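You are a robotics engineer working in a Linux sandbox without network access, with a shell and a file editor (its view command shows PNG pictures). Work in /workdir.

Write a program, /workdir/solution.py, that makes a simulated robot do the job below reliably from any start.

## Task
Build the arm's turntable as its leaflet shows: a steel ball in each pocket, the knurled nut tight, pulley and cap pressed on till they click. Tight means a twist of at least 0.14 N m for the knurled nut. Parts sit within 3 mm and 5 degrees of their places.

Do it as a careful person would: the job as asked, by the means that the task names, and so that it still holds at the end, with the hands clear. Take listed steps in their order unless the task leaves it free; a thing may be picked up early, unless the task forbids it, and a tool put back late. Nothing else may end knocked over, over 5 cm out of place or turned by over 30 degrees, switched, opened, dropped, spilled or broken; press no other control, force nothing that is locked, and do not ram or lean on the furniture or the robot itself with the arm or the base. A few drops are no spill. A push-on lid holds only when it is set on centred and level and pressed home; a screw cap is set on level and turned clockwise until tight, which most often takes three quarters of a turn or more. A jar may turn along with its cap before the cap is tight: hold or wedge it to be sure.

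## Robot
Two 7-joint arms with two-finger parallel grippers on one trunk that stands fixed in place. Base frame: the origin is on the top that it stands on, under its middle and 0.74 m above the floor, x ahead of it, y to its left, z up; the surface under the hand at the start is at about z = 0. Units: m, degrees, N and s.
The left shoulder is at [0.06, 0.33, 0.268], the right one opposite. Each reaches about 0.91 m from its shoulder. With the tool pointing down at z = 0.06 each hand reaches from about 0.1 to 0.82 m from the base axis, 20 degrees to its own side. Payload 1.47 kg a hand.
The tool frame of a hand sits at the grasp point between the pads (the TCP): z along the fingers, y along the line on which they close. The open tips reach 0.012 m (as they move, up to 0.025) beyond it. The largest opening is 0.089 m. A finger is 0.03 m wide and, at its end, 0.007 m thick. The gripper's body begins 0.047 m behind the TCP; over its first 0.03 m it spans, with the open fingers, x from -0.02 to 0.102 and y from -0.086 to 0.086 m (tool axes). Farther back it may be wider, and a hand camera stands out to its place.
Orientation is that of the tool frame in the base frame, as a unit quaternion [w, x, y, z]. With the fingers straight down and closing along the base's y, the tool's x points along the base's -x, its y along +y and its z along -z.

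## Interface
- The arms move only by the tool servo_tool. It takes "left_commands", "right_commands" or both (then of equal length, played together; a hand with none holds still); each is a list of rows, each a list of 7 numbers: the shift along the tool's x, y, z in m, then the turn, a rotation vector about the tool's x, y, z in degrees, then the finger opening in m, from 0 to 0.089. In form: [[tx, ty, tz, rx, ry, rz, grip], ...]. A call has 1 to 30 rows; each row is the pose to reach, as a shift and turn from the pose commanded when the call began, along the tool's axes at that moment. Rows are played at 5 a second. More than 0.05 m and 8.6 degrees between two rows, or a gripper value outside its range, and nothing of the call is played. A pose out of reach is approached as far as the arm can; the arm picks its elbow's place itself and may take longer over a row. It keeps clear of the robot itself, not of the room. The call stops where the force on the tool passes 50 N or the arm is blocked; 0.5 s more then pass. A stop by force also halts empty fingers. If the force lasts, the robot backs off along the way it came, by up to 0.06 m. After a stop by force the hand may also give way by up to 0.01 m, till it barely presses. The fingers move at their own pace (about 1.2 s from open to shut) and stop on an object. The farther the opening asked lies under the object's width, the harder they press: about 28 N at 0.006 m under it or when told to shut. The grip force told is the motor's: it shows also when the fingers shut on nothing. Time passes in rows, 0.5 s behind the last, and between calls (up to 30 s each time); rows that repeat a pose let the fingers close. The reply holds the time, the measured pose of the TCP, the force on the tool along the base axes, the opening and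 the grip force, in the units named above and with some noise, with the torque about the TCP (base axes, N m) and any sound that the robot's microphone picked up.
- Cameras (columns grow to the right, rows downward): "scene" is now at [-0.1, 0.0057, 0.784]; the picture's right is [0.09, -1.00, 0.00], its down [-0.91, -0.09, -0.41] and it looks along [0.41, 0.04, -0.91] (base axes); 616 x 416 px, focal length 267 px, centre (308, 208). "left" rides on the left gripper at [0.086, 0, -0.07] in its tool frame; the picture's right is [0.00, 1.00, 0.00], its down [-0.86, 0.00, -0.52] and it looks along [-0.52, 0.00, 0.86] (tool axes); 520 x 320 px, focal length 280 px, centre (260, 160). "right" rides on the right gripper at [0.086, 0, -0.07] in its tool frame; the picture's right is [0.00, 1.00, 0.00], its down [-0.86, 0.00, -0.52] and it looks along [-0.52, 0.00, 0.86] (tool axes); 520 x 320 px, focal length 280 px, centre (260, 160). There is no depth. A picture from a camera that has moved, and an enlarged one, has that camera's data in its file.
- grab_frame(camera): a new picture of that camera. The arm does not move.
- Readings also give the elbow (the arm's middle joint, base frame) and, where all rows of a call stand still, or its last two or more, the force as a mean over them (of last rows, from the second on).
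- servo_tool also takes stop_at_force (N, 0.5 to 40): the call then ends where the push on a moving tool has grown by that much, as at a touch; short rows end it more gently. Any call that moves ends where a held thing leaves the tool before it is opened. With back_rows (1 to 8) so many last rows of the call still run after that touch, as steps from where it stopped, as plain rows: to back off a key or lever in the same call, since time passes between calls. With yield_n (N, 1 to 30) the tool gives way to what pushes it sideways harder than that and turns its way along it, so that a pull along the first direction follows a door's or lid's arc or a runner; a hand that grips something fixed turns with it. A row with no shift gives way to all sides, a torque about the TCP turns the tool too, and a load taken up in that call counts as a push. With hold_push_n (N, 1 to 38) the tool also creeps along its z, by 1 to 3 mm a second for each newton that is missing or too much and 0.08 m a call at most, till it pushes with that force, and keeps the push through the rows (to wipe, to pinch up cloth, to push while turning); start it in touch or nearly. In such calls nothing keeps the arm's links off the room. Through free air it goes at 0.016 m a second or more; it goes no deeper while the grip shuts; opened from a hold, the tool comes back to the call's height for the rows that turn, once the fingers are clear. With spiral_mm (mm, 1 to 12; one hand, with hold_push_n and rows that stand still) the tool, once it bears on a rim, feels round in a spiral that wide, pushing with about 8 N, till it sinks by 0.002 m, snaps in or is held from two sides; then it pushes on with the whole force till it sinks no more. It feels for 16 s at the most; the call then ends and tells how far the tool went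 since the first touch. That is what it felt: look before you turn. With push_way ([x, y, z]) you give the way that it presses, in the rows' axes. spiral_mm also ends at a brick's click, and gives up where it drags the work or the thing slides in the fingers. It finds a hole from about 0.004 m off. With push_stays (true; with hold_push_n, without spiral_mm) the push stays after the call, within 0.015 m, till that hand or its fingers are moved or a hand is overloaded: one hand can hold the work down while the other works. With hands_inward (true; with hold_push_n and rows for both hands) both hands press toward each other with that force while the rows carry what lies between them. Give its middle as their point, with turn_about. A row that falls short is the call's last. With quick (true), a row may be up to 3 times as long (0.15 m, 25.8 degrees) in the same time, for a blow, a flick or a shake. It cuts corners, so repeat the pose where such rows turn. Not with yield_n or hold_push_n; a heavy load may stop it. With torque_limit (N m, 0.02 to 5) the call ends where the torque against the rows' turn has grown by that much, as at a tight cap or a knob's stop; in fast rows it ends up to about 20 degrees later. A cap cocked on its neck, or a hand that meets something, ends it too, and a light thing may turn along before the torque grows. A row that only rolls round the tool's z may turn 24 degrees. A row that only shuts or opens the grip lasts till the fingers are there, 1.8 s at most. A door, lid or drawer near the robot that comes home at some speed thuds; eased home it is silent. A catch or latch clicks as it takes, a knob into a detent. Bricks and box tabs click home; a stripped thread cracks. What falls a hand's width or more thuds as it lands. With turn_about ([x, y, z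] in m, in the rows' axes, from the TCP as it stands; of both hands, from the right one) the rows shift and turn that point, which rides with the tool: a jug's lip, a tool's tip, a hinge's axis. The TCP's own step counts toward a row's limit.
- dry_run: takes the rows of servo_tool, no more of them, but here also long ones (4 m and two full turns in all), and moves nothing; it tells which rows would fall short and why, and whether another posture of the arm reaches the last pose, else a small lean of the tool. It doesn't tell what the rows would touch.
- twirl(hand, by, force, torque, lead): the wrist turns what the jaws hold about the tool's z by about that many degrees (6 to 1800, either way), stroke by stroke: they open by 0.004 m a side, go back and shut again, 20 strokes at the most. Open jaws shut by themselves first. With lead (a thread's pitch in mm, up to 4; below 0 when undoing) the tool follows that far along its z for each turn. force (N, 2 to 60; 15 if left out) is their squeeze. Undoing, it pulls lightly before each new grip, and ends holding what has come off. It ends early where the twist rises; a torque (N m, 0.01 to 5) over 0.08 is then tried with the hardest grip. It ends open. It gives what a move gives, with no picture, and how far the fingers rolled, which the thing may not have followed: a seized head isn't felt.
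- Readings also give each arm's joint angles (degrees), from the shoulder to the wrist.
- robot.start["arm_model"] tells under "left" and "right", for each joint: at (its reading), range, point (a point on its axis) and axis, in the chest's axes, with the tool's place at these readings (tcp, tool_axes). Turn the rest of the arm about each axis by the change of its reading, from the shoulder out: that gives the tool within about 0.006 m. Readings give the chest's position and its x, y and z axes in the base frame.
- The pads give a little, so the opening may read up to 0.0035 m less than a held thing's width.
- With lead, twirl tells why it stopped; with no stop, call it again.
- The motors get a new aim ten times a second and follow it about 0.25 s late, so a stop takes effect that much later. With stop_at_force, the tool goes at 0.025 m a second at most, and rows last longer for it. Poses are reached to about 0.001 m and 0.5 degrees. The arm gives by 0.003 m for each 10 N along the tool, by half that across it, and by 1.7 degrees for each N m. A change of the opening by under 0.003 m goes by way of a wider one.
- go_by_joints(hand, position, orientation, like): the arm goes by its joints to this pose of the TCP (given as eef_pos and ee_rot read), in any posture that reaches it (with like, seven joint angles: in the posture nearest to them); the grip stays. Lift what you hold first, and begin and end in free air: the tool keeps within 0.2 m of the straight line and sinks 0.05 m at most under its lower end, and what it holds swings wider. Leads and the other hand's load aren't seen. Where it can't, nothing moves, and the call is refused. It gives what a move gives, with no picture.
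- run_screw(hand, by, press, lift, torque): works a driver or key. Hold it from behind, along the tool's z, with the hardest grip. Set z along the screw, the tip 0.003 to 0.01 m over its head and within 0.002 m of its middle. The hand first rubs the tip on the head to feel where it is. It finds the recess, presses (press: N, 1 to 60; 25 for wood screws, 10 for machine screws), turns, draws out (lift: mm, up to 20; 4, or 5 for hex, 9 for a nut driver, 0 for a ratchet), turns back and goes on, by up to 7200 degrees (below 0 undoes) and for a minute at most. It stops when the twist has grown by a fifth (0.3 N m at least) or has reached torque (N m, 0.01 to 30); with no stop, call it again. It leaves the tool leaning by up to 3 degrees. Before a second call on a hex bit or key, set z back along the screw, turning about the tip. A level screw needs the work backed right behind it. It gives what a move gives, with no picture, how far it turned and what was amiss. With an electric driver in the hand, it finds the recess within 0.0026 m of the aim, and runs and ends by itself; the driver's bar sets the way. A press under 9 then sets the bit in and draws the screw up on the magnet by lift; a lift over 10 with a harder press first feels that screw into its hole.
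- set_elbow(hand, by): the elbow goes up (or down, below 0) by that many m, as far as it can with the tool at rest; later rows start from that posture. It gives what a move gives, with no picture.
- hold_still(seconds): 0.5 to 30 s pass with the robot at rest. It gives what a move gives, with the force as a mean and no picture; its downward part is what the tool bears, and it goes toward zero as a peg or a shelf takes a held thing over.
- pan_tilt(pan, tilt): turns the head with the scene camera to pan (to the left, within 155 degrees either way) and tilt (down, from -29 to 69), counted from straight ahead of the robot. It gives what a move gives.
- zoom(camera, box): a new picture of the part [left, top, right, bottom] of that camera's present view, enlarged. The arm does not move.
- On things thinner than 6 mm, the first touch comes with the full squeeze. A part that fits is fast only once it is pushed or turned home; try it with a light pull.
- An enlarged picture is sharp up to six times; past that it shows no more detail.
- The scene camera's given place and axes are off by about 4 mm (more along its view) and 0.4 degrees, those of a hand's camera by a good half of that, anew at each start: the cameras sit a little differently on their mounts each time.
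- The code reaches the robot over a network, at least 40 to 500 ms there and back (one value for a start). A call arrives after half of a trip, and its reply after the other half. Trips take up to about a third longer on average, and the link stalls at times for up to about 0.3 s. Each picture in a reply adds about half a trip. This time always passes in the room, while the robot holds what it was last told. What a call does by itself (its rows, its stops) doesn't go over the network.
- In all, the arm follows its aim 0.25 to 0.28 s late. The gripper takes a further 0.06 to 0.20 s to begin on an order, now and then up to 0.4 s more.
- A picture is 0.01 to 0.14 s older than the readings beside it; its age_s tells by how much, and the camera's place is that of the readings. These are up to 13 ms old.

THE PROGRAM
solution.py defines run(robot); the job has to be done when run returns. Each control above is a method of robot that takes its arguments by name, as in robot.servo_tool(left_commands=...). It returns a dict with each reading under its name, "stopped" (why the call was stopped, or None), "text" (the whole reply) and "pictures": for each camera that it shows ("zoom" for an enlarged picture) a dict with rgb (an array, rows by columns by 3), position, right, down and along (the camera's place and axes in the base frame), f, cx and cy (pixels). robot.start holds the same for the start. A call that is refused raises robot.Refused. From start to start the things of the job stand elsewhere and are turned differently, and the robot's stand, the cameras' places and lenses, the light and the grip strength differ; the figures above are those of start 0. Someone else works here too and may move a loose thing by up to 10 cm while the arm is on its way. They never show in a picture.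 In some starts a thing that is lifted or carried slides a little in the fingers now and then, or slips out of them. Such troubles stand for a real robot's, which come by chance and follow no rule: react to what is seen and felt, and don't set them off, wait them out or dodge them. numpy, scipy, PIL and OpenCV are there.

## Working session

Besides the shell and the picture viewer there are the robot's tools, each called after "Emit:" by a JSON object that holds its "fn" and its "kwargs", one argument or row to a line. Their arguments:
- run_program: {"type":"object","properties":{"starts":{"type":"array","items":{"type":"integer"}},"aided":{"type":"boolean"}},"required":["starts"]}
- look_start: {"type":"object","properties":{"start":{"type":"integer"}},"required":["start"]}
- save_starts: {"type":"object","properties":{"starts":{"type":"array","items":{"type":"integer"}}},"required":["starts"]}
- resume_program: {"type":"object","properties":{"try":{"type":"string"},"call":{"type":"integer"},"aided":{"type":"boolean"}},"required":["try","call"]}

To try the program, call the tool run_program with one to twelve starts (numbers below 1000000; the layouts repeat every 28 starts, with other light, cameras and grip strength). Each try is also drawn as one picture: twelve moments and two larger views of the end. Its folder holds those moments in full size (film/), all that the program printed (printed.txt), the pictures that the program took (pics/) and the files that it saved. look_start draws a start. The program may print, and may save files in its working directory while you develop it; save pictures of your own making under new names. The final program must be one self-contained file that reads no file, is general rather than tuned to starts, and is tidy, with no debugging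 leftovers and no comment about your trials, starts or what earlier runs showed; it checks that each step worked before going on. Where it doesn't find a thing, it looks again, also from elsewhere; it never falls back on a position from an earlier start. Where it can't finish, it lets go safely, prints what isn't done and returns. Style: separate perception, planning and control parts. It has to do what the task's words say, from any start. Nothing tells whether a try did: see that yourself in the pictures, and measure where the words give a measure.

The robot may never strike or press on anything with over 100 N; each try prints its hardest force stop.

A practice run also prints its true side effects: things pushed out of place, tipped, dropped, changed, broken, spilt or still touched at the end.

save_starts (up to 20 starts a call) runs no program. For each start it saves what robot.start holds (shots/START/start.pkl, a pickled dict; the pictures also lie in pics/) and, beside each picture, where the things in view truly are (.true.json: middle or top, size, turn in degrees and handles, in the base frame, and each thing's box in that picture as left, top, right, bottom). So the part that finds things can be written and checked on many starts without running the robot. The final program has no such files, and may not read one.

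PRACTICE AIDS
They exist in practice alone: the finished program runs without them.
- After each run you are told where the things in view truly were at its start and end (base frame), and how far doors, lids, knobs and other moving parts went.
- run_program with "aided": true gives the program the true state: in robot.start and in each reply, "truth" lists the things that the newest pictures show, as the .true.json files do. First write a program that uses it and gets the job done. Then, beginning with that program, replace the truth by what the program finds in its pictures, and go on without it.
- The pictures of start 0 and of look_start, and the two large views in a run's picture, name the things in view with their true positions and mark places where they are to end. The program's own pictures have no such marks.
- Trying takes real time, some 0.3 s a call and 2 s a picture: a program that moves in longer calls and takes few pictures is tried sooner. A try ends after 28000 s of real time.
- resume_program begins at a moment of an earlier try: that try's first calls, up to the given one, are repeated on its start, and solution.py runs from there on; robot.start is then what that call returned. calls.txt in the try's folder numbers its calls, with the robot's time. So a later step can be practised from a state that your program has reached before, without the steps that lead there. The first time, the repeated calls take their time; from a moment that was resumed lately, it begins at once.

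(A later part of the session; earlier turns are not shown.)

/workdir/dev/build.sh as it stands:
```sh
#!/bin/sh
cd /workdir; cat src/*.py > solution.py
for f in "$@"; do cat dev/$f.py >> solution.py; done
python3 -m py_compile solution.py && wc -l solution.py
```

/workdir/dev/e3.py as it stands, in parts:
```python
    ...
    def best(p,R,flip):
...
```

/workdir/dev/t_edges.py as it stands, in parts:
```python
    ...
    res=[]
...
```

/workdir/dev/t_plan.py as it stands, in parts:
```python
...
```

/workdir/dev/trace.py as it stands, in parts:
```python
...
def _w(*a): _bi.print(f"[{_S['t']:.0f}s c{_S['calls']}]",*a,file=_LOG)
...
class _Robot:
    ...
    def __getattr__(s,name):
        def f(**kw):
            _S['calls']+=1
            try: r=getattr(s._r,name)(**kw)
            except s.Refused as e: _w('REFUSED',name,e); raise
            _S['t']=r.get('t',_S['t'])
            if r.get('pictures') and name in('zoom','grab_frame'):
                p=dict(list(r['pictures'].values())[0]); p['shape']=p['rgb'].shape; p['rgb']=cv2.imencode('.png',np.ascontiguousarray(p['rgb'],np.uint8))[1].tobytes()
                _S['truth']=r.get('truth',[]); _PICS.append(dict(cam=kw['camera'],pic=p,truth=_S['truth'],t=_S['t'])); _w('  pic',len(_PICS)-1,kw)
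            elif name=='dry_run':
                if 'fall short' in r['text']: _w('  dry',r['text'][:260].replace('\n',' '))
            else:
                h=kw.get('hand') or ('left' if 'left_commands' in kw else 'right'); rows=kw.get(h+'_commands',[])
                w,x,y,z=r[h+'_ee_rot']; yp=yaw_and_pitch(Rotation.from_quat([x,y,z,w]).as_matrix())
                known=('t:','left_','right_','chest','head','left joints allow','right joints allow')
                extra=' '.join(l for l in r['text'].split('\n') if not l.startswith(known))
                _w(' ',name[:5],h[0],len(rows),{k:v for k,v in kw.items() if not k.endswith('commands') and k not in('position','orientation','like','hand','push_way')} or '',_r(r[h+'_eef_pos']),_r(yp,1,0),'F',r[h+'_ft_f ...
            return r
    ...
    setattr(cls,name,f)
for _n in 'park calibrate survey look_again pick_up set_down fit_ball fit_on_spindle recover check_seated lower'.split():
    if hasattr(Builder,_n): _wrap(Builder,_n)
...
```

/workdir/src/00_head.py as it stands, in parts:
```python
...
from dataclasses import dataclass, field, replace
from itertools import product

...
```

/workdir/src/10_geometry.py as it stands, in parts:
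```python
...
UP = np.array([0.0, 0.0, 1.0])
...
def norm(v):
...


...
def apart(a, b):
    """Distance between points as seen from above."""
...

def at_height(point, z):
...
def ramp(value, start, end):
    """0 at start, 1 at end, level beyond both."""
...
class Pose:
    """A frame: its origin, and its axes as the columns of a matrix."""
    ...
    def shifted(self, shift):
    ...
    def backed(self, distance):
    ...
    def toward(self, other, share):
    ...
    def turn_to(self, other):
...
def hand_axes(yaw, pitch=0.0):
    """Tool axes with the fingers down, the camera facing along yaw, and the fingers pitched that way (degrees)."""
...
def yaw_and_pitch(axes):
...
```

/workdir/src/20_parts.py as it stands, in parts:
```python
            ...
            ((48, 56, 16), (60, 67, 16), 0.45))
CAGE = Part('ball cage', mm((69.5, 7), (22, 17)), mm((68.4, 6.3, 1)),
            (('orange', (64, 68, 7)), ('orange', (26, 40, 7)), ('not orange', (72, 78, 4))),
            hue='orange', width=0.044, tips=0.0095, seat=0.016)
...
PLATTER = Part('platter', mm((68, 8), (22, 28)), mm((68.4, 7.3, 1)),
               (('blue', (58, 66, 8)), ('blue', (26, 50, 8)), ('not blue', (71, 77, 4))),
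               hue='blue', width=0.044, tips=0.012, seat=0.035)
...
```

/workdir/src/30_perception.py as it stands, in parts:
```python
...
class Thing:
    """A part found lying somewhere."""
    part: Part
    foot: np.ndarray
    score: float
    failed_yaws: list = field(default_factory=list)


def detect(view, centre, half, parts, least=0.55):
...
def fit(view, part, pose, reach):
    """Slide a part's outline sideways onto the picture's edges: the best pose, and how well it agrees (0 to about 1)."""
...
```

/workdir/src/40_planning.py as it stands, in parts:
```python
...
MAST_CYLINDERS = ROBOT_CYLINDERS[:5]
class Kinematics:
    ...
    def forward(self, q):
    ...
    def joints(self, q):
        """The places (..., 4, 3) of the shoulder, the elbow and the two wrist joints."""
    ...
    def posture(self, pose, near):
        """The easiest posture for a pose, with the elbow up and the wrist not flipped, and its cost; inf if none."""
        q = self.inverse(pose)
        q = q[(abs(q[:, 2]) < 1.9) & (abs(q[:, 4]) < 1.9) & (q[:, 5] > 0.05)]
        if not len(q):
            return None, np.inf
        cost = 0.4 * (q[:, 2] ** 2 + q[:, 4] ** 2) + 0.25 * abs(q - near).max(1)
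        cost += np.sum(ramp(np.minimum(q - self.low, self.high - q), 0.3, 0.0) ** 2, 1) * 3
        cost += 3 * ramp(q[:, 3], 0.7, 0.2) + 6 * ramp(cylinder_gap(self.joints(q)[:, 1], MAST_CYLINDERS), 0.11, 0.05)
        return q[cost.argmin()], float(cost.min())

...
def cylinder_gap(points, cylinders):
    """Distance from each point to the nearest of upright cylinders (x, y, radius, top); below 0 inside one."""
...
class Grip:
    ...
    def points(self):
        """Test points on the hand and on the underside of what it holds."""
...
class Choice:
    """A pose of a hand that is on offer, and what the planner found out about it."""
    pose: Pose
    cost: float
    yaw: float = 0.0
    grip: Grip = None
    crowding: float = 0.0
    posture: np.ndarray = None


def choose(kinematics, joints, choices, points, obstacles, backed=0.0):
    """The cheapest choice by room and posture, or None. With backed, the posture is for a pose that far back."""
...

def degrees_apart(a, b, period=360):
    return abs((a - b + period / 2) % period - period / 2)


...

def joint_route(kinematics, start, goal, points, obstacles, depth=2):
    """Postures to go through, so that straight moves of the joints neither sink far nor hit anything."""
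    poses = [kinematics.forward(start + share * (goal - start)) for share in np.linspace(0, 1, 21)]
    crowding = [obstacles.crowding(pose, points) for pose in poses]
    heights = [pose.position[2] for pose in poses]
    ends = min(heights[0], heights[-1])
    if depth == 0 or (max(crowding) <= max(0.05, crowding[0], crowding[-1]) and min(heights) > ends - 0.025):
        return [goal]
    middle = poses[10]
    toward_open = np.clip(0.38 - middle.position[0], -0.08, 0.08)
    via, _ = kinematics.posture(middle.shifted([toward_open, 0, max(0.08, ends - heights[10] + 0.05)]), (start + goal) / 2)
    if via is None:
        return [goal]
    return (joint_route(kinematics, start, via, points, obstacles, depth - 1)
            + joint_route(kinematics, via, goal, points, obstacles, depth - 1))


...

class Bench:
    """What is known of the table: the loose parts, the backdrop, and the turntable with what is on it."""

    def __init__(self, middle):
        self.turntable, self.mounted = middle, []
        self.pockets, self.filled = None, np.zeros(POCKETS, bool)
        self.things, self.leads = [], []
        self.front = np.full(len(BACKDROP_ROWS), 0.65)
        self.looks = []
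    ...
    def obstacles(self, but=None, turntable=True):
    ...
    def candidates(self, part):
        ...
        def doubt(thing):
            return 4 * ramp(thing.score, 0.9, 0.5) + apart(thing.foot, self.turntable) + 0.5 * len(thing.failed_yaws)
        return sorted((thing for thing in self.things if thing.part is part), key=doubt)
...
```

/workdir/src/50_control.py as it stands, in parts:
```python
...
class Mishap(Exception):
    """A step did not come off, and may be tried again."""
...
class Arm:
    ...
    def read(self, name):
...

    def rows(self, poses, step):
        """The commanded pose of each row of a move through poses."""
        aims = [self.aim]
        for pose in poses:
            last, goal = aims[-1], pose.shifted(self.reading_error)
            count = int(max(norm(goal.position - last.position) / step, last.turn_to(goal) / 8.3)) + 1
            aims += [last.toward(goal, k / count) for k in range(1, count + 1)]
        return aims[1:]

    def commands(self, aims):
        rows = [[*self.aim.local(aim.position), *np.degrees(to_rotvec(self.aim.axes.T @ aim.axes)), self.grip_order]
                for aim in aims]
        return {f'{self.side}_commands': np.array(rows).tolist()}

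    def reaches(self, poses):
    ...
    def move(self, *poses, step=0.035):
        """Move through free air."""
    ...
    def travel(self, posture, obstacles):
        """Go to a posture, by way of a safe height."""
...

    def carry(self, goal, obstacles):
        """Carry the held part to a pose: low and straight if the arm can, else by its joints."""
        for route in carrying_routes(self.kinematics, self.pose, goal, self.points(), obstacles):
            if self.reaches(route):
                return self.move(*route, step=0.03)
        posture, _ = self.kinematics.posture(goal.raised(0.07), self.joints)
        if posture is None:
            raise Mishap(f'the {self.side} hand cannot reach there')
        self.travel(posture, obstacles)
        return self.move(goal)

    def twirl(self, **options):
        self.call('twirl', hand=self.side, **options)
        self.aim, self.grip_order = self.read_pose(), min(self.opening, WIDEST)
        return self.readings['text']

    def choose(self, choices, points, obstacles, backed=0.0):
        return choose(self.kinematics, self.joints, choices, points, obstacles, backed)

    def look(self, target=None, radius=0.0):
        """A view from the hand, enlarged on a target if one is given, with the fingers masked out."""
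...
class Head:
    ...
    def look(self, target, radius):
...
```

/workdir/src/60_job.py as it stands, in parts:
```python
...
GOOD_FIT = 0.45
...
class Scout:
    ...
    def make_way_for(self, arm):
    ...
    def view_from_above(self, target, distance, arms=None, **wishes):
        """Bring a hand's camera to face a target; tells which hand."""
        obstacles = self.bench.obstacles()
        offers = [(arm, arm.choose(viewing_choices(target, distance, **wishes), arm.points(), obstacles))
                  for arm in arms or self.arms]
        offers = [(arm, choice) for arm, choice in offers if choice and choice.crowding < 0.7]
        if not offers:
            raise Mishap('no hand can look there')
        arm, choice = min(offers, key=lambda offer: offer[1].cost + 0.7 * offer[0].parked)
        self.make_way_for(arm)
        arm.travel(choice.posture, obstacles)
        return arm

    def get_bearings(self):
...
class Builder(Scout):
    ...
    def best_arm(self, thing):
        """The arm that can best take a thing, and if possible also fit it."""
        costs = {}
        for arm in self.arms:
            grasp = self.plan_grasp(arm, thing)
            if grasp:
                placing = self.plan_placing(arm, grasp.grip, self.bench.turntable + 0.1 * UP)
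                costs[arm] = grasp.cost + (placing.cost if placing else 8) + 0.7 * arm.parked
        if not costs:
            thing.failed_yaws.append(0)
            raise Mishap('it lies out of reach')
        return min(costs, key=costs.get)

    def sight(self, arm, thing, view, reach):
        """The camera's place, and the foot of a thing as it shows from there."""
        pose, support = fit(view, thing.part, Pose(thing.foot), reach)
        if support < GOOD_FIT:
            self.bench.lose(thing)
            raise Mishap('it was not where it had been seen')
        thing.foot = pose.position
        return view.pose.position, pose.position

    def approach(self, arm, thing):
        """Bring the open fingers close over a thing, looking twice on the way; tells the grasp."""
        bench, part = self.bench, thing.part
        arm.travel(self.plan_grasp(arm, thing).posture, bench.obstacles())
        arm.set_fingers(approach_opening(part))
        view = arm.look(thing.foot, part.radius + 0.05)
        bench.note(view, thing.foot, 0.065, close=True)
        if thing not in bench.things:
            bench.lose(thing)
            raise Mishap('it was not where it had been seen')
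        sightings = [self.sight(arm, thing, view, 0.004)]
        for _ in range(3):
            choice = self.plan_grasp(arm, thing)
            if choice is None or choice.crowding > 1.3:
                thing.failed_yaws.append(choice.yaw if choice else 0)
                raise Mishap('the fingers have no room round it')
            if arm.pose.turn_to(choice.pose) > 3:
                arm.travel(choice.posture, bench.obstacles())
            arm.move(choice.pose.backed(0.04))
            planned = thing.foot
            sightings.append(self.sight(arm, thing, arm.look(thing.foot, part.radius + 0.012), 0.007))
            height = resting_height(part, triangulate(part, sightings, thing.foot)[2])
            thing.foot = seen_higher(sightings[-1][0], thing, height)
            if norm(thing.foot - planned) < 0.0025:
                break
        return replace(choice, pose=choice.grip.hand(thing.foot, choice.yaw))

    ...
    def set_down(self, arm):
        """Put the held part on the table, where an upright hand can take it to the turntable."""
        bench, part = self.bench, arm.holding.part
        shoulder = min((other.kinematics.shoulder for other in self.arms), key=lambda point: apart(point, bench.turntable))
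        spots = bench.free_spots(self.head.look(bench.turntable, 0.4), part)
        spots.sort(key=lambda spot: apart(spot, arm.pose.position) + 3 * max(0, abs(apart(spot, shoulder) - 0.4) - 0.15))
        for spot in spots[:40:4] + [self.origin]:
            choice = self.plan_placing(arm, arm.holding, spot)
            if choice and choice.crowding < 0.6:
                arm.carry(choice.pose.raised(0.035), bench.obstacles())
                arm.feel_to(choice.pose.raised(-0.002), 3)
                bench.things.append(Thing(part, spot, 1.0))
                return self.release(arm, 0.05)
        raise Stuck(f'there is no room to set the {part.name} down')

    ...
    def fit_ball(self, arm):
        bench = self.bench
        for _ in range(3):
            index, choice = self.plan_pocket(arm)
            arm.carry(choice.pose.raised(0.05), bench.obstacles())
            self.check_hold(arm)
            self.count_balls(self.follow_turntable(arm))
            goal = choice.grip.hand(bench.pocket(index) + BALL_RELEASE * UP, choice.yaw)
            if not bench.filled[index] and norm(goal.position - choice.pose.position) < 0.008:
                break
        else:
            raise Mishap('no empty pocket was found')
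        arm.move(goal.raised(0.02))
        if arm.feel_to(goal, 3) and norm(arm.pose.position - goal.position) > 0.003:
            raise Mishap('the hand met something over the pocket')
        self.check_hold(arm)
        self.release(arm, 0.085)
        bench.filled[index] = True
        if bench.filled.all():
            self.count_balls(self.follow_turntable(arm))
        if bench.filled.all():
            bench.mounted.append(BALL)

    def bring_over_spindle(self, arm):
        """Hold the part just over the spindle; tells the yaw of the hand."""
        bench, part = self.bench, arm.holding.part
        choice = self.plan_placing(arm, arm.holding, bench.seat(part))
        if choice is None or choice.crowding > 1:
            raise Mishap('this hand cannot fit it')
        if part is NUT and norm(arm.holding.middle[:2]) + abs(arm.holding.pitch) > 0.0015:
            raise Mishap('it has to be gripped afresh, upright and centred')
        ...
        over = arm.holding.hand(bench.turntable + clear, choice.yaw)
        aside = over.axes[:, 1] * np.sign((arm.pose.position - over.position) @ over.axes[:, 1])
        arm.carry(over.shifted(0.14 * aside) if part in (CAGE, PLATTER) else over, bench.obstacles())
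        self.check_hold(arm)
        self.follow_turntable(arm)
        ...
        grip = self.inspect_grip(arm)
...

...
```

```bash
cd /workdir && python3 dev/t_edges.py 019 'ball cage' '[68.4,68.6,68.8,69],[4.5,5,5.5,6],[0.5]' | head -2; sed -i 's/mm((68.4, 6.3, 1))/mm((68.5, 5.6, 0.5))/' src/20_parts.py; dev/build.sh trace
```

```text
   (8.7, 68.8, 5, 0.5, [(1.83, [1.1, 0.9]), (1.79, [1.3, 0.7]), (1.78, [1.2, 0.1]), (1.64, [1.3, -0.5]), (1.66, [0.4, 0.3])])
   (8.68, 68.6, 5.5, 0.5, [(1.83, [0.9, 1.1]), (1.76, [1.1, 0.9]), (1.79, [1.1, 0.2]), (1.63, [0.9, -0.4]), (1.67, [0.2, 0.3])])
1574 solution.py
```

Emit:
{"fn": "run_program", "kwargs": {
  "starts": [0],
  "aided": true
}}

```text
start 0: the program ran to its end; ended at 270 s after 141 calls; force stops 0; side effects: none; picture: runs/020_start0/film.png
truly, at the start (base frame, m): turntable base middle [0.225, 0.032, 0.046], turned 8.0 degrees; ball cage middle [0.209, 0.224, 0.009], turned 92.0 degrees; steel ball middle [0.268, -0.332, 0.01], turned 126.0 degrees; steel ball middle [0.114, -0.077, 0.01], turned 4.0 degrees; steel ball middle [0.425, -0.056, 0.01], turned -133.0 degrees; steel ball middle [0.341, -0.138, 0.014], turned -142.0 degrees; steel ball middle [0.413, -0.125, 0.01], turned -86.0 degrees; steel ball middle [0.337, -0.299, 0.01], turned 12.0 degrees; steel ball middle [0.334, -0.037, 0.01], turned -146.0 degrees; steel ball middle [0.404, -0.175, 0.01], turned -92.0 degrees; steel ball middle [0.045, -0.152, 0.01], turned -25.0 degrees; platter middle [0.378, 0.309, 0.014], turned 180.0 degrees; sealed bearing middle [0.439, -0.005, 0.005], turned -61.0 degrees; nylon spacer middle [0.387, -0.289, 0.007], turned 64.0 degrees; brass washer middle [0.289, -0.147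, 0.01], turned -109.0 degrees; toothed pulley middle [0.344, 0.167, 0.007], turned -101.0 degrees
truly, at the end (base frame, m): turntable base middle [0.225, 0.032, 0.046], turned 8.0 degrees; ball cage middle [0.224, 0.032, 0.025], turned 48.0 degrees; steel ball middle [0.268, -0.332, 0.01], turned 126.0 degrees; steel ball middle [0.26, 0.07, 0.026], turned -133.0 degrees; steel ball middle [0.341, -0.138, 0.014], turned -142.0 degrees; steel ball middle [0.199, 0.078, 0.026], turned -72.0 degrees; steel ball middle [0.334, -0.037, 0.01], turned -146.0 degrees; steel ball middle [0.404, -0.175, 0.01], turned -92.0 degrees; steel ball middle [0.045, -0.152, 0.01], turned -25.0 degrees; platter middle [0.378, 0.309, 0.014], turned 180.0 degrees; sealed bearing middle [0.439, -0.005, 0.005], turned -61.0 degrees; nylon spacer middle [0.387, -0.289, 0.007], turned 64.0 degrees; brass washer middle [0.289, -0.147, 0.01], turned -109.0 degrees; toothed pulley middle [0.344, 0.167, 0.007], turned -101.0 degrees; knurled nut middle [0.411, -0.235, 0.011], turned -46.0 degrees; encoder cap middle [0.397, 0.101, 0.007], turned -117.0 degrees
[87] ball cage: the right arm finds no way (it found no way there; nothing moved)
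[143] steel ball: it was not where it had been seen
[184] steel ball: it was not where it had been seen
[253] steel ball: the left arm finds no way (it found no way there; nothing moved)
[253] steel ball: the left arm finds no way (it found no way there; nothing moved)
[253] steel ball: the left arm finds no way (it found no way there; nothing moved)
[253] steel ball: the left arm finds no way (it found no way there; nothing moved)
[253] steel ball: the left arm finds no way (it found no way there; nothing moved)
[253] steel ball: the left arm finds no way (it found no way there; nothing moved)
[253] steel ball: the left arm finds no way (it found no way there; nothing moved)
[253] steel ball: the left arm finds no way (it found no way there; nothing moved)
[253] steel ball: the left arm finds no way (it found no way there; nothing moved)
[253] Not done: steel ball, platter, pulley, bearing, spacer, washer, knurled nut, encoder cap (the steel ball could not be fitted).
```

```bash
cd /workdir && cat > dev/tr.sh <<'E'
#!/bin/sh
# tr.sh run from to : trace between sim times
awk -v a=$2 -v b=$3 '{t=substr($1,2)+0; if(t>=a&&t<=b) print}' /workdir/runs/$1*/trace.txt | grep -v '\] park' | sed 's/stopped in row \([0-9]*\) ([a-z]* hand): the force on the tool changed by as much as w.*/TOUCH row \1/; s/, /,/g; s/\.0\b//g' | cut -c1-${4:-190}
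E
chmod +x dev/tr.sh; dev/tr.sh 020 52 254 | grep -v 'go_by' | head -150
```

```text
[73s c36]   servo r 1  [209.3,224.4,143.1] [-45,0] F [-0.4,-0.2,-0.2] o 53.9 0.1 
[73s c37]   pic 20 {'camera': 'right','box': [20,0,500,295]}
[73s c37]   detect [('cage',210,226,0.99)]
[73s c37]   fit ball cage at [210,224.9,0] shift [0,-0.8] support 1.84 err[1,0.9,0] z0 tilt0
[73s c37]   plan_grasp ('right',[210,224.9,0],(315,0,[0,0,24.7],0.06,0))
[76s c38]   servo r 4  [208.7,223.9,72.8] [-45,0] F [-0.2,-1.4,-0.8] o 53.9 0.1 
[76s c39]   pic 21 {'camera': 'right','box': [38,22,484,296]}
[76s c39]   fit ball cage at [210.2,224.7,0] shift [0.2,-0.2] support 1.77 err[1.2,0.7,0] z0 tilt0
[76s c39]   triangulate [209.6,225.2,1.1] err[0.6,1.2,1.1] z0 tilt0
[80s c41]   servo r 11 {'stop_at_force': 3} [209.6,224.7,32] [-45,0] F [0.1,0.3,0.3] o 53.9 0 
[82s c42]   servo r 1  [209.6,224.9,32.5] [-45,0] F [0.2,-0.1,-1] o 43.2 26.9 
[82s c43]   pic 22 {'camera': 'right','box': [0,0,520,320]}
[82s c43]   fit ball cage at [210.5,224.4,0.1] shift [0,0] support 1.76 err[0.5,-0.6,0.1] z0 tilt0
[82s c43]   inspect_grip ([-0.2,-0,24.6],'was',[-0.2,-0,24.6])
[85s c44]   servo r 4  [209.3,225.9,67.6] [-45,0] F [-0.4,0,-1] o 43.2 27.1 
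[85s c44] fit_on_spindle right
[87s c45]   servo r 3  [210.9,226.1,134] [-45,0] F [-0.7,-0.2,-0.6] o 43.2 27.1 
[87s c46] PRINT ball cage: the right arm finds no way (it found no way there; nothing moved)
[87s c46] recover
[87s c46] set_down right
[87s c47]   pic 23 {'camera': 'scene','box': [123,89,496,341]}
[93s c49]   servo r 17  [74.5,131.4,67.9] [-60,0] F [0.3,0.7,-0.2] o 43.2 27.3 
[97s c50]   servo r 10 {'stop_at_force': 3} [74.6,133.1,32.6] [-60,-0] F [-0.7,-0.8,0.5] o 43.2 27 TOUCH row 10
[98s c51]   servo r 1  [74.7,133.1,32.5] [-60,-0] F [-0.6,-0.1,-0.3] o 51.1 0.1 
[100s c52]   servo r 4  [74.1,133.2,82.9] [-61,0] F [-0.2,0,-0.3] o 51.1 0.1 
[100s c52]   plan_grasp ('left',[75,131.7,0],(300,-21,[-8.4,0,24.8],2.17,0.23))
[100s c52]   plan_grasp ('right',[75,131.7,0],(300,0,[0,0,24.7],0.05,0))
[100s c52] pick_up right ball cage
[100s c52]   plan_grasp ('right',[75,131.7,0],(300,0,[0,0,24.7],0.05,0))
[103s c53]   servo r 3  [73.1,131.1,133.9] [-61,0] F [-1,-0.2,-0.1] o 51.1 0.2 
[106s c55]   servo r 1  [75.4,131.3,142.9] [-60,0] F [-0.5,0.1,-0.2] o 54.6 0.1 
[106s c56]   pic 24 {'camera': 'right','box': [20,0,500,296]}
[106s c56]   detect [('cage',76,133,0.99)]
[106s c56]   fit ball cage at [75.6,133,0] shift [0.1,-0.3] support 1.8 err[0.6,-0,0] z0 tilt0
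[106s c56]   plan_grasp ('right',[75.6,133,0],(300,0,[0,0,24.7],0.08,0))
[109s c57]   servo r 4  [73.8,132.2,72] [-60,-0] F [0.3,0.2,-0.4] o 54.6 0 
[109s c58]   pic 25 {'camera': 'right','box': [39,23,485,297]}
[109s c58]   fit ball cage at [75.4,132.8,0] shift [-0.2,-0.2] support 1.78 err[0.4,-0.2,0] z0 tilt0
[109s c58]   triangulate [75.5,133,0.2] err[0.5,-0,0.2] z0 tilt0
[113s c60]   servo r 10 {'stop_at_force': 3} [74.1,133,32.3] [-60,-0] F [-0.1,-0.4,-0.7] o 54.6 0.1 
[116s c61]   servo r 1  [74,133.2,32.6] [-60,-0] F [-0.4,-0.2,0.7] o 43.3 26.7 
[116s c62]   pic 26 {'camera': 'right','box': [0,0,520,320]}
[116s c62]   fit ball cage at [74.9,132.7,0.3] shift [-0.2,0.1] support 1.76 err[0.9,-0.3,0.3] z0 tilt0
[116s c62]   inspect_grip ([-0.7,0.1,24.5],'was',[-0.8,0,24.5])
[118s c63]   servo r 4  [73.9,134.6,68.2] [-60,-0] F [0.7,0.2,-0.3] o 43.3 27.5 
[118s c63] fit_on_spindle right
[120s c64]   servo r 3  [75.2,134.2,134.6] [-60,-0] F [0.7,-0.1,-0.3] o 43.3 26.8 
[125s c67]   servo r 4  [84.5,31.7,138.8] [-90,-0] F [0.3,-0.2,-1.3] o 43.3 26.7 
[125s c68]   pic 27 {'camera': 'right','box': [196,17,520,217]}
[125s c68]   fit base at [224.8,31.7,0] shift [-0.3,0] support 1.06 err[-0.2,-0.3,0] z0 tilt0
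[128s c69]   servo r 5  [225.9,31.2,136.9] [-90,0] F [0.7,-0.1,-0.9] o 43.3 26.9 
[128s c70]   pic 28 {'camera': 'right','box': [0,0,520,320]}
[128s c70]   fit ball cage at [225.7,30.3,104.3] shift [0.1,-0.2] support 1.6 err[0.7,-0.7,0.3] z0.104 tilt0
[128s c70]   inspect_grip ([-0.7,-0.1,24.5],'was',[-0.7,0.1,24.5])
[128s c70] lower right   
[134s c71]   servo r 23 {'stop_at_force': 8} [224.2,32.7,48.5] [-90,-0] F [1.8,-2,3.4] o 42.7 26.8 
[136s c72]   servo r 1  [224.2,32.7,48.5] [-90,-0] F [-0.2,0.8,-0.5] o 51.4 0 
[138s c73]   servo r 7  [223.3,33.7,157.7] [-90,-0] F [-0.1,0.5,-0.5] o 51.4 0 
[138s c73] check_seated right ball cage
[138s c74]   pic 29 {'camera': 'right','box': [93,18,431,226]}
[138s c74]   fit ball cage at [225,32,16] shift [0.3,0.3] support 1.69 err[1,-0,0] z0.016 tilt0
[138s c74]   count_balls (11.9,'..........')
[138s c74]   plan_grasp ('left',[334.5,-35.8,0],(330,0,[0,0,20.8],0.46,0))
[138s c74]   plan_grasp ('right',[334.5,-35.8,0],(240,0,[0,0,20.8],0.1,0))
[138s c74] pick_up right steel ball
[138s c74]   plan_grasp ('right',[334.5,-35.8,0],(240,0,[0,0,20.8],0.1,0))
[143s c76]   servo r 1  [334.8,-36.3,140] [-120,-0] F [-0.3,0.7,0.1] o 29.2 0 
[143s c77]   pic 30 {'camera': 'right','box': [138,42,380,190]}
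[143s c77]   detect [('ball',335,-37,0.96)]
[143s c77]   fit steel ball at [334.2,-36.8,0] shift [-0.3,0] support 0.4 err[0.2,0.2,0] z0 tilt0
[143s c77] PRINT steel ball: it was not where it had been seen
[143s c77] recover
[146s c78]   servo r 1  [334.9,-36.3,140] [-120,-0] F [1,0,-0.3] o 35.7 0 
[146s c78]   plan_grasp ('left',[114.5,-76.8,0],(120,0,[0,0,20.8],0.46,0))
[146s c78]   plan_grasp ('right',[114.5,-76.8,0],(150,0,[0,0,20.8],1.11,0))
[146s c78] pick_up right steel ball
[146s c78]   plan_grasp ('right',[114.5,-76.8,0],(150,0,[0,0,20.8],1.11,0))
[152s c80]   servo r 1  [114.1,-76.5,140.4] [150,0] F [0,0.4,-0.3] o 29.2 0.1 
[152s c81]   pic 31 {'camera': 'right','box': [140,42,381,190]}
[152s c81]   detect [('ball',115,-78,0.94)]
[152s c81]   fit steel ball at [114.2,-77.2,0] shift [-0.3,0.5] support 0.49 err[0.2,-0.2,0] z0 tilt0
[152s c81]   plan_grasp ('right',[114.2,-77.2,0],(135,0,[0,0,20.8],0.74,0))
[157s c83]   servo r 4  [114.5,-77.9,71.2] [135,-0] F [0,-0.7,-0.1] o 29.2 0 
[157s c84]   pic 32 {'camera': 'right','box': [201,126,319,199]}
[157s c84]   fit steel ball at [114.5,-77.5,0] shift [0.3,-0.3] support 0.68 err[0.5,-0.5,0] z0 tilt0
[157s c84]   triangulate [113.8,-76.9,-1.3] err[-0.2,0.1,-1.3] z0 tilt0
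[162s c86]   servo r 11 {'stop_at_force': 3} [113.6,-77.1,30.1] [135,0] F [0.7,-0.4,-0.1] o 29.2 0 
[164s c87]   servo r 1  [113.5,-77.1,30.2] [135,0] F [-0.6,0.6,0.2] o 18.7 28 
[166s c88]   servo r 4  [113.3,-76.7,65.8] [135,0] F [0,0.4,0.2] o 18.7 27.8 
[166s c88] fit_ball right
[170s c90]   servo r 12  [249.2,-12.7,104.3] [105,-0] F [0,0.6,-0.4] o 18.7 27.7 
[170s c91]   pic 33 {'camera': 'right','box': [101,98,454,315]}
[170s c91]   fit ball cage at [225.1,32.9,16] shift [0.4,1.2] support 1.28 err[1.1,0.9,0] z0.016 tilt0
[170s c91]   count_balls (11.5,'..........')
[172s c92]   servo r 2  [249.2,-12.4,74.5] [105,-0] F [-0.5,0.3,-1.3] o 18.7 27.7 
[174s c93]   servo r 5 {'stop_at_force': 3} [250.3,-10.8,54.7] [105,-0] F [0.4,1.1,-0.9] o 18.7 27.6 
[176s c94]   servo r 1  [250.3,-10.8,54.7] [105,-0] F [0.7,0,-0.3] o 26.1 0.1 
[178s c95]   servo r 6  [250.2,-11.5,139.6] [105,-0] F [-0.3,-0.7,-0.4] o 26.1 0 
[178s c95]   plan_grasp ('left',[341.2,-136,4],(0,0,[0,0,20.8],0.51,0.01))
[178s c95]   plan_grasp ('right',[341.2,-136,4],(180,0,[0,0,20.8],0.73,0.01))
[178s c95] pick_up right steel ball
[178s c95]   plan_grasp ('right',[341.2,-136,4],(180,0,[0,0,20.8],0.73,0.01))
[184s c97]   servo r 1  [341.1,-136.1,144.2] [180,0] F [0.5,0.3,0.1] o 29.1 0.1 
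[184s c98]   pic 34 {'camera': 'right','box': [140,42,381,191]}
[184s c98]   detect [('washer',284,-148,1),('ring',283,-187,1),('ring',283,-102,0.99),('ring',325,-102,0.99),('ball',339,-138,0.98),('ring',335,-189,0.94),('ring',304,-156,0.91),('ring',334,
[184s c98]   fit steel ball at [341.8,-138.3,4] shift [0.8,-0.3] support 0.42 err[0.8,-0.3,0] z0.004 tilt0
[184s c98] PRINT steel ball: it was not where it had been seen
[184s c98] recover
[187s c99]   servo r 1  [341.1,-136.1,144.1] [180,0] F [-0.7,0.1,0.6] o 36.3 0 
[187s c99]   plan_grasp ('left',[426.5,-54.8,0],(345,0,[0,0,20.8],0.51,0))
[187s c99]   plan_grasp ('right',[426.5,-54.8,0],(270,0,[0,0,20.8],0.4,0))
[187s c99] pick_up right steel ball
[187s c99]   plan_grasp ('right',[426.5,-54.8,0],(270,0,[0,0,20.8],0.4,0))
[192s c101]   servo r 1  [426.6,-54.5,140.4] [-90,-0] F [-0.1,-0.1,1.2] o 29.2 0 
[192s c102]   pic 35 {'camera': 'right','box': [139,43,379,191]}
[192s c102]   detect [('ball',426,-56,0.96)]
[192s c102]   fit steel ball at [425.5,-56.3,0] shift [0,-0.5] support 0.65 err[0.5,-0.3,0] z0 tilt0
[192s c102]   plan_grasp ('right',[425.5,-56.3,0],(270,0,[0,0,20.8],0.08,0))
[195s c103]   servo r 4  [423.7,-57.1,70.3] [-90,-0] F [0.2,-0.5,-0.1] o 29.2 0 
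[195s c104]   pic 36 {'camera': 'right','box': [202,124,321,197]}
[195s c104]   fit steel ball at [425.3,-56.1,0] shift [-0.2,0.2] support 1.02 err[0.3,-0.1,0] z0 tilt0
[195s c104]   triangulate [425.4,-56.6,-0.8] err[0.4,-0.6,-0.8] z0 tilt0
[199s c106]   servo r 10 {'stop_at_force': 3} [424.4,-55.8,29.6] [-90,-0] F [0.3,0.4,0] o 29.2 0 
[202s c107]   servo r 1  [424.4,-55.8,29.9] [-90,-0] F [-0.8,0.1,0.3] o 19.1 28.1 
[204s c108]   servo r 4  [424.6,-55.2,64.7] [-90,-0] F [0.7,0,-0.6] o 19.1 27.6 
[204s c108] fit_ball right
[209s c110]   servo r 15  [259.8,71.9,105.1] [-90,-0] F [0.2,0,-0.4] o 19.1 27.9 
[209s c111]   pic 37 {'camera': 'right','box': [30,83,392,306]}
[209s c111]   fit ball cage at [225.2,31.7,16] shift [0.1,-1.2] support 1.55 err[1.2,-0.3,0] z0.016 tilt0
[209s c111]   count_balls (11.5,'........o.')
[211s c112]   servo r 2  [259.5,70.4,75.2] [-90,-0] F [0.1,0.1,-0.7] o 19.1 28.3 
[213s c113]   servo r 6 {'stop_at_force': 3} [259.4,70,54.2] [-90,0] F [1,-0.6,-0.3] o 19.1 27.8 
[215s c114]   servo r 1  [259.5,70,54.5] [-90,0] F [0.3,-0.3,0.8] o 26.1 0.1 
[217s c115]   servo r 6  [260.2,70.1,139.1] [-90,0] F [-0.4,0.3,0.1] o 26.5 0.1 
[217s c115]   plan_grasp ('left',[414.5,-122.8,0],(330,0,[0,0,20.8],0.54,0))
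[217s c115]   plan_grasp ('right',[414.5,-122.8,0],(270,0,[0,0,20.8],0.19,0))
[217s c115] pick_up right steel ball
[217s c115]   plan_grasp ('right',[414.5,-122.8,0],(270,0,[0,0,20.8],0.19,0))
[223s c117]   servo r 1  [413.7,-122.3,140.6] [-90,0] F [-0.1,-0.7,-0.6] o 29.3 0 
[223s c118]   pic 38 {'camera': 'right','box': [140,42,381,190]}
[223s c118]   detect [('ball',414,-124,0.96),('ball',406,-175,0.95)]
[223s c118]   fit steel ball at [413.9,-124.7,0] shift [0.4,-0.9] support 0.5 err[0.9,0.3,0] z0 tilt0
[223s c118]   plan_grasp ('right',[413.9,-124.7,0],(270,0,[0,0,20.8],0.09,0))
[226s c119]   servo r 4  [413,-125.3,68.5] [-90,0] F [-0.1,0.1,-0.9] o 29.3 0 
[226s c120]   pic 39 {'camera': 'right','box': [200,125,320,199]}
[226s c120]   fit steel ball at [414,-124.6,0] shift [0.1,0.1] support 1.04 err[1,0.4,0] z0 tilt0
[226s c120]   triangulate [413.9,-124.8,-0.3] err[0.9,0.2,-0.3] z0 tilt0
[230s c122]   servo r 10 {'stop_at_force': 3} [412.7,-124.3,30] [-90,0] F [0.5,-0.3,-0.2] o 29.3 0 
[233s c123]   servo r 1  [412.7,-124.3,30] [-90,0] F [0.2,0.4,0.2] o 18.9 28 
[234s c124]   servo r 4  [414.3,-122.8,64.4] [-90,0] F [0,-0.1,-0.3] o 18.9 28.1 
```

```bash
cd /workdir && dev/tr.sh 020 234 254 | head -40; grep -E 'dry|REFUSED' runs/020_start0/trace.txt | cut -c1-330 | head; sed -n 1,200p runs/020_start0/calls.txt | sed -n '44,48p;64,68p' | cut -c1-300
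```

```text
[234s c124]   servo r 4  [414.3,-122.8,64.4] [-90,0] F [0,-0.1,-0.3] o 18.9 28.1 
[234s c124] fit_ball right
[241s c126]   servo r 21  [197.8,78.4,105.6] [-75,-0] F [-0.6,0.4,-0.2] o 18.9 27.6 
[241s c127]   pic 40 {'camera': 'right','box': [104,100,453,315]}
[241s c127]   fit ball cage at [224.5,32.3,16] shift [-0.7,0.7] support 1.55 err[0.5,0.3,0] z0.016 tilt0
[241s c127]   count_balls (10.8,'.o......o.')
[243s c128]   servo r 2  [198.7,78.6,74.8] [-75,-0] F [0.2,0,0.4] o 18.9 27.6 
[245s c129]   servo r 5 {'stop_at_force': 3} [198.9,78.2,55.2] [-75,-0] F [0,0.2,0] o 18.9 28.1 
[246s c130]   servo r 1  [198.8,77.9,55.2] [-75,-0] F [0.4,0.6,0.1] o 26.4 0.1 
[248s c131]   servo r 6  [198.7,78.4,140.6] [-75,-0] F [0.2,0.2,1.2] o 26.4 0.1 
[248s c131]   plan_grasp ('left',[45.5,-151.8,0],(0,0,[0,0,20.8],0.48,0))
[248s c131]   plan_grasp ('right',[45.5,-151.8,0],(60,-21,[-6.4,0,21.2],2.61,0.2))
[248s c131] pick_up left steel ball
[253s c132]   go_by r 0  [299.3,-470.1,349.7] [-60,0] F [-0.3,0.9,0.3] o 26.4 0 
[253s c132]   plan_grasp ('left',[45.5,-151.8,0],(0,0,[0,0,20.8],0.48,0))
[253s c133] REFUSED go_by_joints it found no way there; nothing moved
[253s c133] PRINT steel ball: the left arm finds no way (it found no way there; nothing moved)
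[253s c133] recover
[253s c133]   plan_grasp ('left',[45.5,-151.8,0],(0,0,[0,0,20.8],0.48,0))
[253s c133]   plan_grasp ('right',[45.5,-151.8,0],(60,-21,[-6.4,0,21.2],2.57,0.2))
[253s c133] pick_up left steel ball
[253s c133]   plan_grasp ('left',[45.5,-151.8,0],(0,0,[0,0,20.8],0.48,0))
[253s c134] REFUSED go_by_joints it found no way there; nothing moved
[253s c134] PRINT steel ball: the left arm finds no way (it found no way there; nothing moved)
[253s c134] recover
[253s c134]   plan_grasp ('left',[45.5,-151.8,0],(0,0,[0,0,20.8],0.48,0))
[253s c134]   plan_grasp ('right',[45.5,-151.8,0],(60,-21,[-6.4,0,21.2],2.57,0.2))
[253s c134] pick_up left steel ball
[253s c134]   plan_grasp ('left',[45.5,-151.8,0],(0,0,[0,0,20.8],0.48,0))
[253s c135] REFUSED go_by_joints it found no way there; nothing moved
[253s c135] PRINT steel ball: the left arm finds no way (it found no way there; nothing moved)
[253s c135] recover
[253s c135]   plan_grasp ('left',[45.5,-151.8,0],(0,0,[0,0,20.8],0.48,0))
[253s c135]   plan_grasp ('right',[45.5,-151.8,0],(60,-21,[-6.4,0,21.2],2.57,0.2))
[253s c135] pick_up left steel ball
[253s c135]   plan_grasp ('left',[45.5,-151.8,0],(0,0,[0,0,20.8],0.48,0))
[253s c136] REFUSED go_by_joints it found no way there; nothing moved
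[253s c136] PRINT steel ball: the left arm finds no way (it found no way there; nothing moved)
[253s c136] recover
[253s c136]   plan_grasp ('left',[45.5,-151.8,0],(0,0,[0,0,20.8],0.48,0))
[87s c46] REFUSED go_by_joints it found no way there; nothing moved
[253s c133] REFUSED go_by_joints it found no way there; nothing moved
[253s c134] REFUSED go_by_joints it found no way there; nothing moved
[253s c135] REFUSED go_by_joints it found no way there; nothing moved
[253s c136] REFUSED go_by_joints it found no way there; nothing moved
[253s c137] REFUSED go_by_joints it found no way there; nothing moved
[253s c138] REFUSED go_by_joints it found no way there; nothing moved
[253s c139] REFUSED go_by_joints it found no way there; nothing moved
[253s c140] REFUSED go_by_joints it found no way there; nothing moved
[253s c141] REFUSED go_by_joints it found no way there; nothing moved
44 84.8 s servo_tool
45 87.1 s servo_tool
46 88.0 s zoom
47 89.0 s dry_run
48 93.4 s servo_tool
64 122.0 s go_by_joints
65 123.6 s go_by_joints
66 125.4 s servo_tool
67 125.8 s zoom
68 128.1 s servo_tool
```

```bash
cd /workdir && python3 - <<'E'
p='/workdir/src/00_head.py';s=open(p).read()
s=s.replace("from itertools import product","from heapq import heappop, heappush\nfrom itertools import islice, product")
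open(p,'w').write(s)
p='/workdir/src/40_planning.py';s=open(p).read()
s=s.replace("""        cost += 3 * ramp(q[:, 3], 0.7, 0.2) + 6 * ramp(cylinder_gap(self.joints(q)[:, 1], MAST_CYLINDERS), 0.11, 0.05)
""","""        joints = self.joints(q)
        links = joints[:, :-1] + np.linspace(0, 1, 6)[:, None, None, None] * np.diff(joints, axis=1)
        cost += 3 * ramp(q[:, 3], 0.7, 0.2) + 8 * ramp(cylinder_gap(links, MAST_CYLINDERS).min((0, 2)), 0.1, 0.045)
""")
i=s.index('    crowding: float = 0.0');j=s.index('def degrees_apart')
s=s[:i]+'''    crowding: float = None
    posture: np.ndarray = None


def ranked(kinematics, joints, choices, points, obstacles, backed=0.0):
    """The choices in reach, best first by room and posture. With backed, the posture is for a pose that far back."""
    queue = sorted((choice.cost, number, choice) for number, choice in enumerate(choices))
    while queue:
        _, number, choice = heappop(queue)
        if choice.posture is not None:
            yield choice
            continue
        if choice.crowding is None:
            choice.crowding = obstacles.crowding(choice.pose, points)
            choice.cost += 3 * choice.crowding ** 2 + 6 * (choice.crowding > 1)
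        else:
            choice.posture, effort = kinematics.posture(choice.pose, joints)
            if backed and effort < np.inf:
                choice.posture, effort_behind = kinematics.posture(choice.pose.backed(backed), joints)
                effort = max(effort, effort_behind)
            choice.cost += effort
        if choice.cost < 30:
            heappush(queue, (choice.cost, number, choice))


'''+s[j:]
i=s.index('def joint_route');j=s.index('class Bench')
s=s[:i]+'''def joint_route(kinematics, start, goal, points, obstacles, depth=3):
    """Postures to go through, so that straight moves of the joints neither stray, sink far, nor hit anything."""
    poses = [kinematics.forward(start + share * (goal - start)) for share in np.linspace(0, 1, 21)]
    crowding = [obstacles.crowding(pose, points) for pose in poses]
    places = np.array([pose.position for pose in poses])
    sinking = min(places[0, 2], places[-1, 2]) - places[:, 2].min()
    via = None
    if depth and (max(crowding) > max(0.05, crowding[0], crowding[-1]) or sinking > 0.025):
        into_the_open = [np.clip(0.36 - places[10, 0], -0.08, 0.08), 0, max(0.06, sinking + 0.05)]
        via, _ = kinematics.posture(poses[10].shifted(into_the_open), (start + goal) / 2)
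    if via is None and depth and norm(places - np.linspace(places[0], places[-1], 21)).max() > 0.15:
        via = (start + goal) / 2
    if via is None:
        return [goal]
    return (joint_route(kinematics, start, via, points, obstacles, depth - 1)
            + joint_route(kinematics, via, goal, points, obstacles, depth - 1))


def carrying_routes(kinematics, start, goal, points, obstacles):
    """Clear routes of poses, as low as may be, that turn the wrist the way its joint allows."""
    (yaw, pitch), (goal_yaw, goal_pitch) = yaw_and_pitch(start.axes), yaw_and_pitch(goal.axes)
    bearing, goal_bearing = kinematics.bearing(start.position), kinematics.bearing(goal.position)
    turn = (goal_yaw - goal_bearing) % 360 - (yaw - bearing) % 360 + goal_bearing - bearing
    if degrees_apart(yaw, goal_yaw) < 20:
        turn = (goal_yaw - yaw + 180) % 360 - 180
    bearable = np.clip(max(obstacles.crowding(end, points) for end in (start, goal)), 0.05, 0.6)
    lowest = min(start.position[2], goal.position[2])
    for bulge, lift in ((0.0, 0.0), (0.08, 0.0), (0.16, 0.0), (-0.08, 0.0), (0.0, 0.09), (0.16, 0.09)):
        length = apart(start.position, goal.position) + 2 * abs(bulge)
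        route = []
        for share in np.linspace(0, 1, int(max(length / 0.02, abs(turn) / 5, abs(goal_pitch - pitch) / 4)) + 2):
            place = at_height(start.toward(goal, share).position, 0) + [bulge * np.sin(np.pi * share), 0, 0]
            done = ramp(share, 0.2, 0.8) if bulge else share
            pose = Pose(place, hand_axes(yaw + done * turn, pitch + done * (goal_pitch - pitch)))
            raised = (pose.raised(z) for z in np.arange(lowest + lift, 0.3, 0.012))
            route.append(next((pose for pose in raised if obstacles.crowding(pose, points) <= bearable), None))
            if route[-1] is None:
                break
        else:
            heights = ndimage.maximum_filter1d([pose.position[2] for pose in route], 3)
            yield [Pose(at_height(pose.position, z), pose.axes) for pose, z in zip(route, heights)] + [goal]


'''+s[j:]
open(p,'w').write(s)

p='/workdir/src/30_perception.py';s=open(p).read()
s=s.replace("    failed_yaws: list = field(default_factory=list)\n","    failed_yaws: list = field(default_factory=list)\n    failed_arms: list = field(default_factory=list)\n")
open(p,'w').write(s)

p='/workdir/src/50_control.py';s=open(p).read()
i=s.index('    def rows(self');j=s.index('    def commands')
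s=s[:i]+'''    def rows(self, poses, step):
        """The commanded pose of each row of a move through poses."""
        aims = [self.aim]
        for pose in poses:
            last, goal = aims[-1], pose.shifted(self.reading_error)
            count = int(max(norm(goal.position - last.position) / step, last.turn_to(goal) / 8.3)) + 1
            aims += [last.toward(goal, k / count) for k in range(1, count + 1)]
        return aims[1:]

'''+s[j:]
i=s.index('    def carry(self');j=s.index('    def twirl')
s=s[:i]+'''    def carry(self, goals, obstacles):
        """Carry the held part to the first of some poses that it can be got to, low and straight if possible."""
        goals = [goal for goal in goals if obstacles.crowding(goal, self.points()) < 0.8]
        for goal in goals:
            for route in carrying_routes(self.kinematics, self.pose, goal, self.points(), obstacles):
                if self.reaches(route):
                    self.move(*route, step=0.03)
                    return goal
        for goal in goals:
            posture, _ = self.kinematics.posture(goal.raised(0.07), self.joints)
            if posture is not None:
                self.travel(posture, obstacles)
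                self.move(goal)
                return goal
        raise Mishap(f'the {self.side} hand cannot carry it there')

'''+s[j:]
s=s.replace("""    def choose(self, choices, points, obstacles, backed=0.0):
        return choose(self.kinematics, self.joints, choices, points, obstacles, backed)
""","""    def best(self, choices, points, obstacles, backed=0.0):
        return next(ranked(self.kinematics, self.joints, choices, points, obstacles, backed), None)
""")
open(p,'w').write(s)

p='/workdir/src/60_job.py';s=open(p).read()
s=s.replace("arm.choose(","arm.best(")
s=s.replace("costs[arm] = grasp.cost + (placing.cost if placing else 8) + 0.7 * arm.parked","costs[arm] = grasp.cost + (placing.cost if placing else 8) + 0.7 * arm.parked + 2 * thing.failed_arms.count(arm)")
s=s.replace("""        self.make_way_for(arm)
        grasp = self.approach(arm, thing)
""","""        self.make_way_for(arm)
        thing.failed_arms.append(arm)
        grasp = self.approach(arm, thing)
""")
s=s.replace("""    def sight(self, arm, thing, view, reach):
        \"\"\"The camera's place, and the foot of a thing as it shows from there.\"\"\"
        pose, support = fit(view, thing.part, Pose(thing.foot), reach)
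        if support < GOOD_FIT:
""","""    def sight(self, thing, view, reach, least):
        \"\"\"The camera's place, and the foot of a thing as it shows from there.\"\"\"
        pose, support = fit(view, thing.part, Pose(thing.foot), reach)
        if support < least:
""")
s=s.replace("self.sight(arm, thing, view, 0.004)","self.sight(thing, view, 0.003, 0)")
s=s.replace("self.sight(arm, thing, arm.look(thing.foot, part.radius + 0.012), 0.007)","self.sight(thing, arm.look(thing.foot, part.radius + 0.012), 0.007, GOOD_FIT)")
s=s.replace("arm.carry(choice.pose.raised(0.035), bench","arm.carry([choice.pose.raised(0.035)], bench")
s=s.replace("arm.carry(choice.pose.raised(0.05), bench","arm.carry([choice.pose.raised(0.05)], bench")
s=s.replace("""        aside = over.axes[:, 1] * np.sign((arm.pose.position - over.position) @ over.axes[:, 1])
        arm.carry(over.shifted(0.14 * aside) if part in (CAGE, PLATTER) else over, bench.obstacles())
""","""        aside = 0.14 * over.axes[:, 1] * np.sign((arm.pose.position - over.position) @ over.axes[:, 1])
        lookouts = [over.shifted(shift) for shift in (aside, -aside, aside + 0.08 * UP, -aside + 0.08 * UP)]
        arm.carry(lookouts if part in (CAGE, PLATTER) else [over], bench.obstacles())
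""")
open(p,'w').write(s)
p='/workdir/src/40_planning.py';s=open(p).read()
s=s.replace("0.5 * len(thing.failed_yaws)","0.5 * len(thing.failed_arms)")
open(p,'w').write(s)
p='/workdir/src/60_job.py';s=open(p).read()
s=s.replace("""            thing.failed_yaws.append(0)
            raise Mishap('it lies out of reach')""","""            thing.failed_arms += self.arms
            raise Mishap('it lies out of reach')""")
open(p,'w').write(s)
p='/workdir/dev/trace.py';s=open(p).read()
s=s.replace("_w('REFUSED',name,e); raise","_w('REFUSED',name,e,kw if name=='go_by_joints' else '',_S.get('q')); raise")
s=s.replace("""                known=(""","""                _S['q']={k:r[k+'_joint angles'] for k in('left','right')}
                known=(""")
s=s.replace("for _n in 'park calibrate","for _n in 'calibrate")
open(p,'w').write(s)
E
dev/build.sh trace; python3 dev/t_plan.py | head -6; python3 dev/log.py 2 020: 34 30
```

```text
1593 solution.py
left (np.int64(345), -21, 2.028899262965484) 2.39941143989563
right (np.int64(30), 0, 0.21259906753403937) 0.42854809761047363
left (np.int64(75), 0, np.float64(1.438058887153462)) 0.6139876842498779
right (np.int64(255), 0, np.float64(1.378614549750264)) 0.4126429557800293
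left None 0.30644679069519043
right None 0.2744178771972656
```

Emit:
{"fn": "run_program", "kwargs": {
  "starts": [0],
  "aided": true
}}

```text
start 0: the program ran to its end; ended at 1215 s after 541 calls; force stops 0; side effects: none; picture: runs/021_start0/film.png
truly, at the start (base frame, m): turntable base middle [0.225, 0.032, 0.046], turned 8.0 degrees; ball cage middle [0.209, 0.224, 0.009], turned 92.0 degrees; steel ball middle [0.268, -0.332, 0.01], turned 126.0 degrees; steel ball middle [0.114, -0.077, 0.01], turned 4.0 degrees; steel ball middle [0.425, -0.056, 0.01], turned -133.0 degrees; steel ball middle [0.341, -0.138, 0.014], turned -142.0 degrees; steel ball middle [0.413, -0.125, 0.01], turned -86.0 degrees; steel ball middle [0.337, -0.299, 0.01], turned 12.0 degrees; steel ball middle [0.334, -0.037, 0.01], turned -146.0 degrees; steel ball middle [0.404, -0.175, 0.01], turned -92.0 degrees; steel ball middle [0.045, -0.152, 0.01], turned -25.0 degrees; platter middle [0.378, 0.309, 0.014], turned 180.0 degrees; sealed bearing middle [0.439, -0.005, 0.005], turned -61.0 degrees; nylon spacer middle [0.387, -0.289, 0.007], turned 64.0 degrees; brass washer middle [0.289, -0.147, 0.01], turned -109.0 degrees; toothed pulley middle [0.344, 0.167, 0.007], turned -101.0 degrees
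truly, at the end (base frame, m): turntable base middle [0.225, 0.032, 0.046], turned 7.0 degrees; ball cage middle [0.225, 0.032, 0.025], turned 47.0 degrees; steel ball middle [0.178, 0.055, 0.026], turned -104.0 degrees; steel ball middle [0.277, 0.042, 0.025], turned -136.0 degrees; steel ball middle [0.233, 0.085, 0.026], turned -132.0 degrees; steel ball middle [0.19, -0.007, 0.025], turned 42.0 degrees; platter middle [0.225, 0.032, 0.049], turned -151.0 degrees; sealed bearing middle [0.225, 0.032, 0.062], turned -134.0 degrees; brass washer middle [0.225, 0.032, 0.082], turned -64.0 degrees; toothed pulley middle [0.225, 0.032, 0.05], turned -128.0 degrees; knurled nut middle [0.225, 0.032, 0.096], turned 176.0 degrees; encoder cap middle [0.225, 0.031, 0.106], turned -133.0 degrees; yellow fuse middle [0.2, 0.405, 0.019], turned -90.0 degrees; terminal block middle [0.198, 0.47, 0.011], turned -90.0 degrees; red fuse middle [0.258, 0.405, 0.019], turned -90.0 degrees; terminal block middle [0.27, 0.47, 0.011], turned -90.0 degrees
[289] steel ball: the left arm finds no way (it found no way there; nothing moved)
[441] steel ball: the left arm finds no way (it found no way there; nothing moved)
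[591] bearing: the right hand did not get there (stopped in row 4 (right hand): the held thing left the tool; the commanded pose is now the measured one)
[625] bearing: it slid in the fingers
[969] encoder cap: the right hand did not get there (out of reach)
[980] encoder cap: it was not where it had been seen
[1214] Not done: encoder cap (no encoder cap is to be seen).
```

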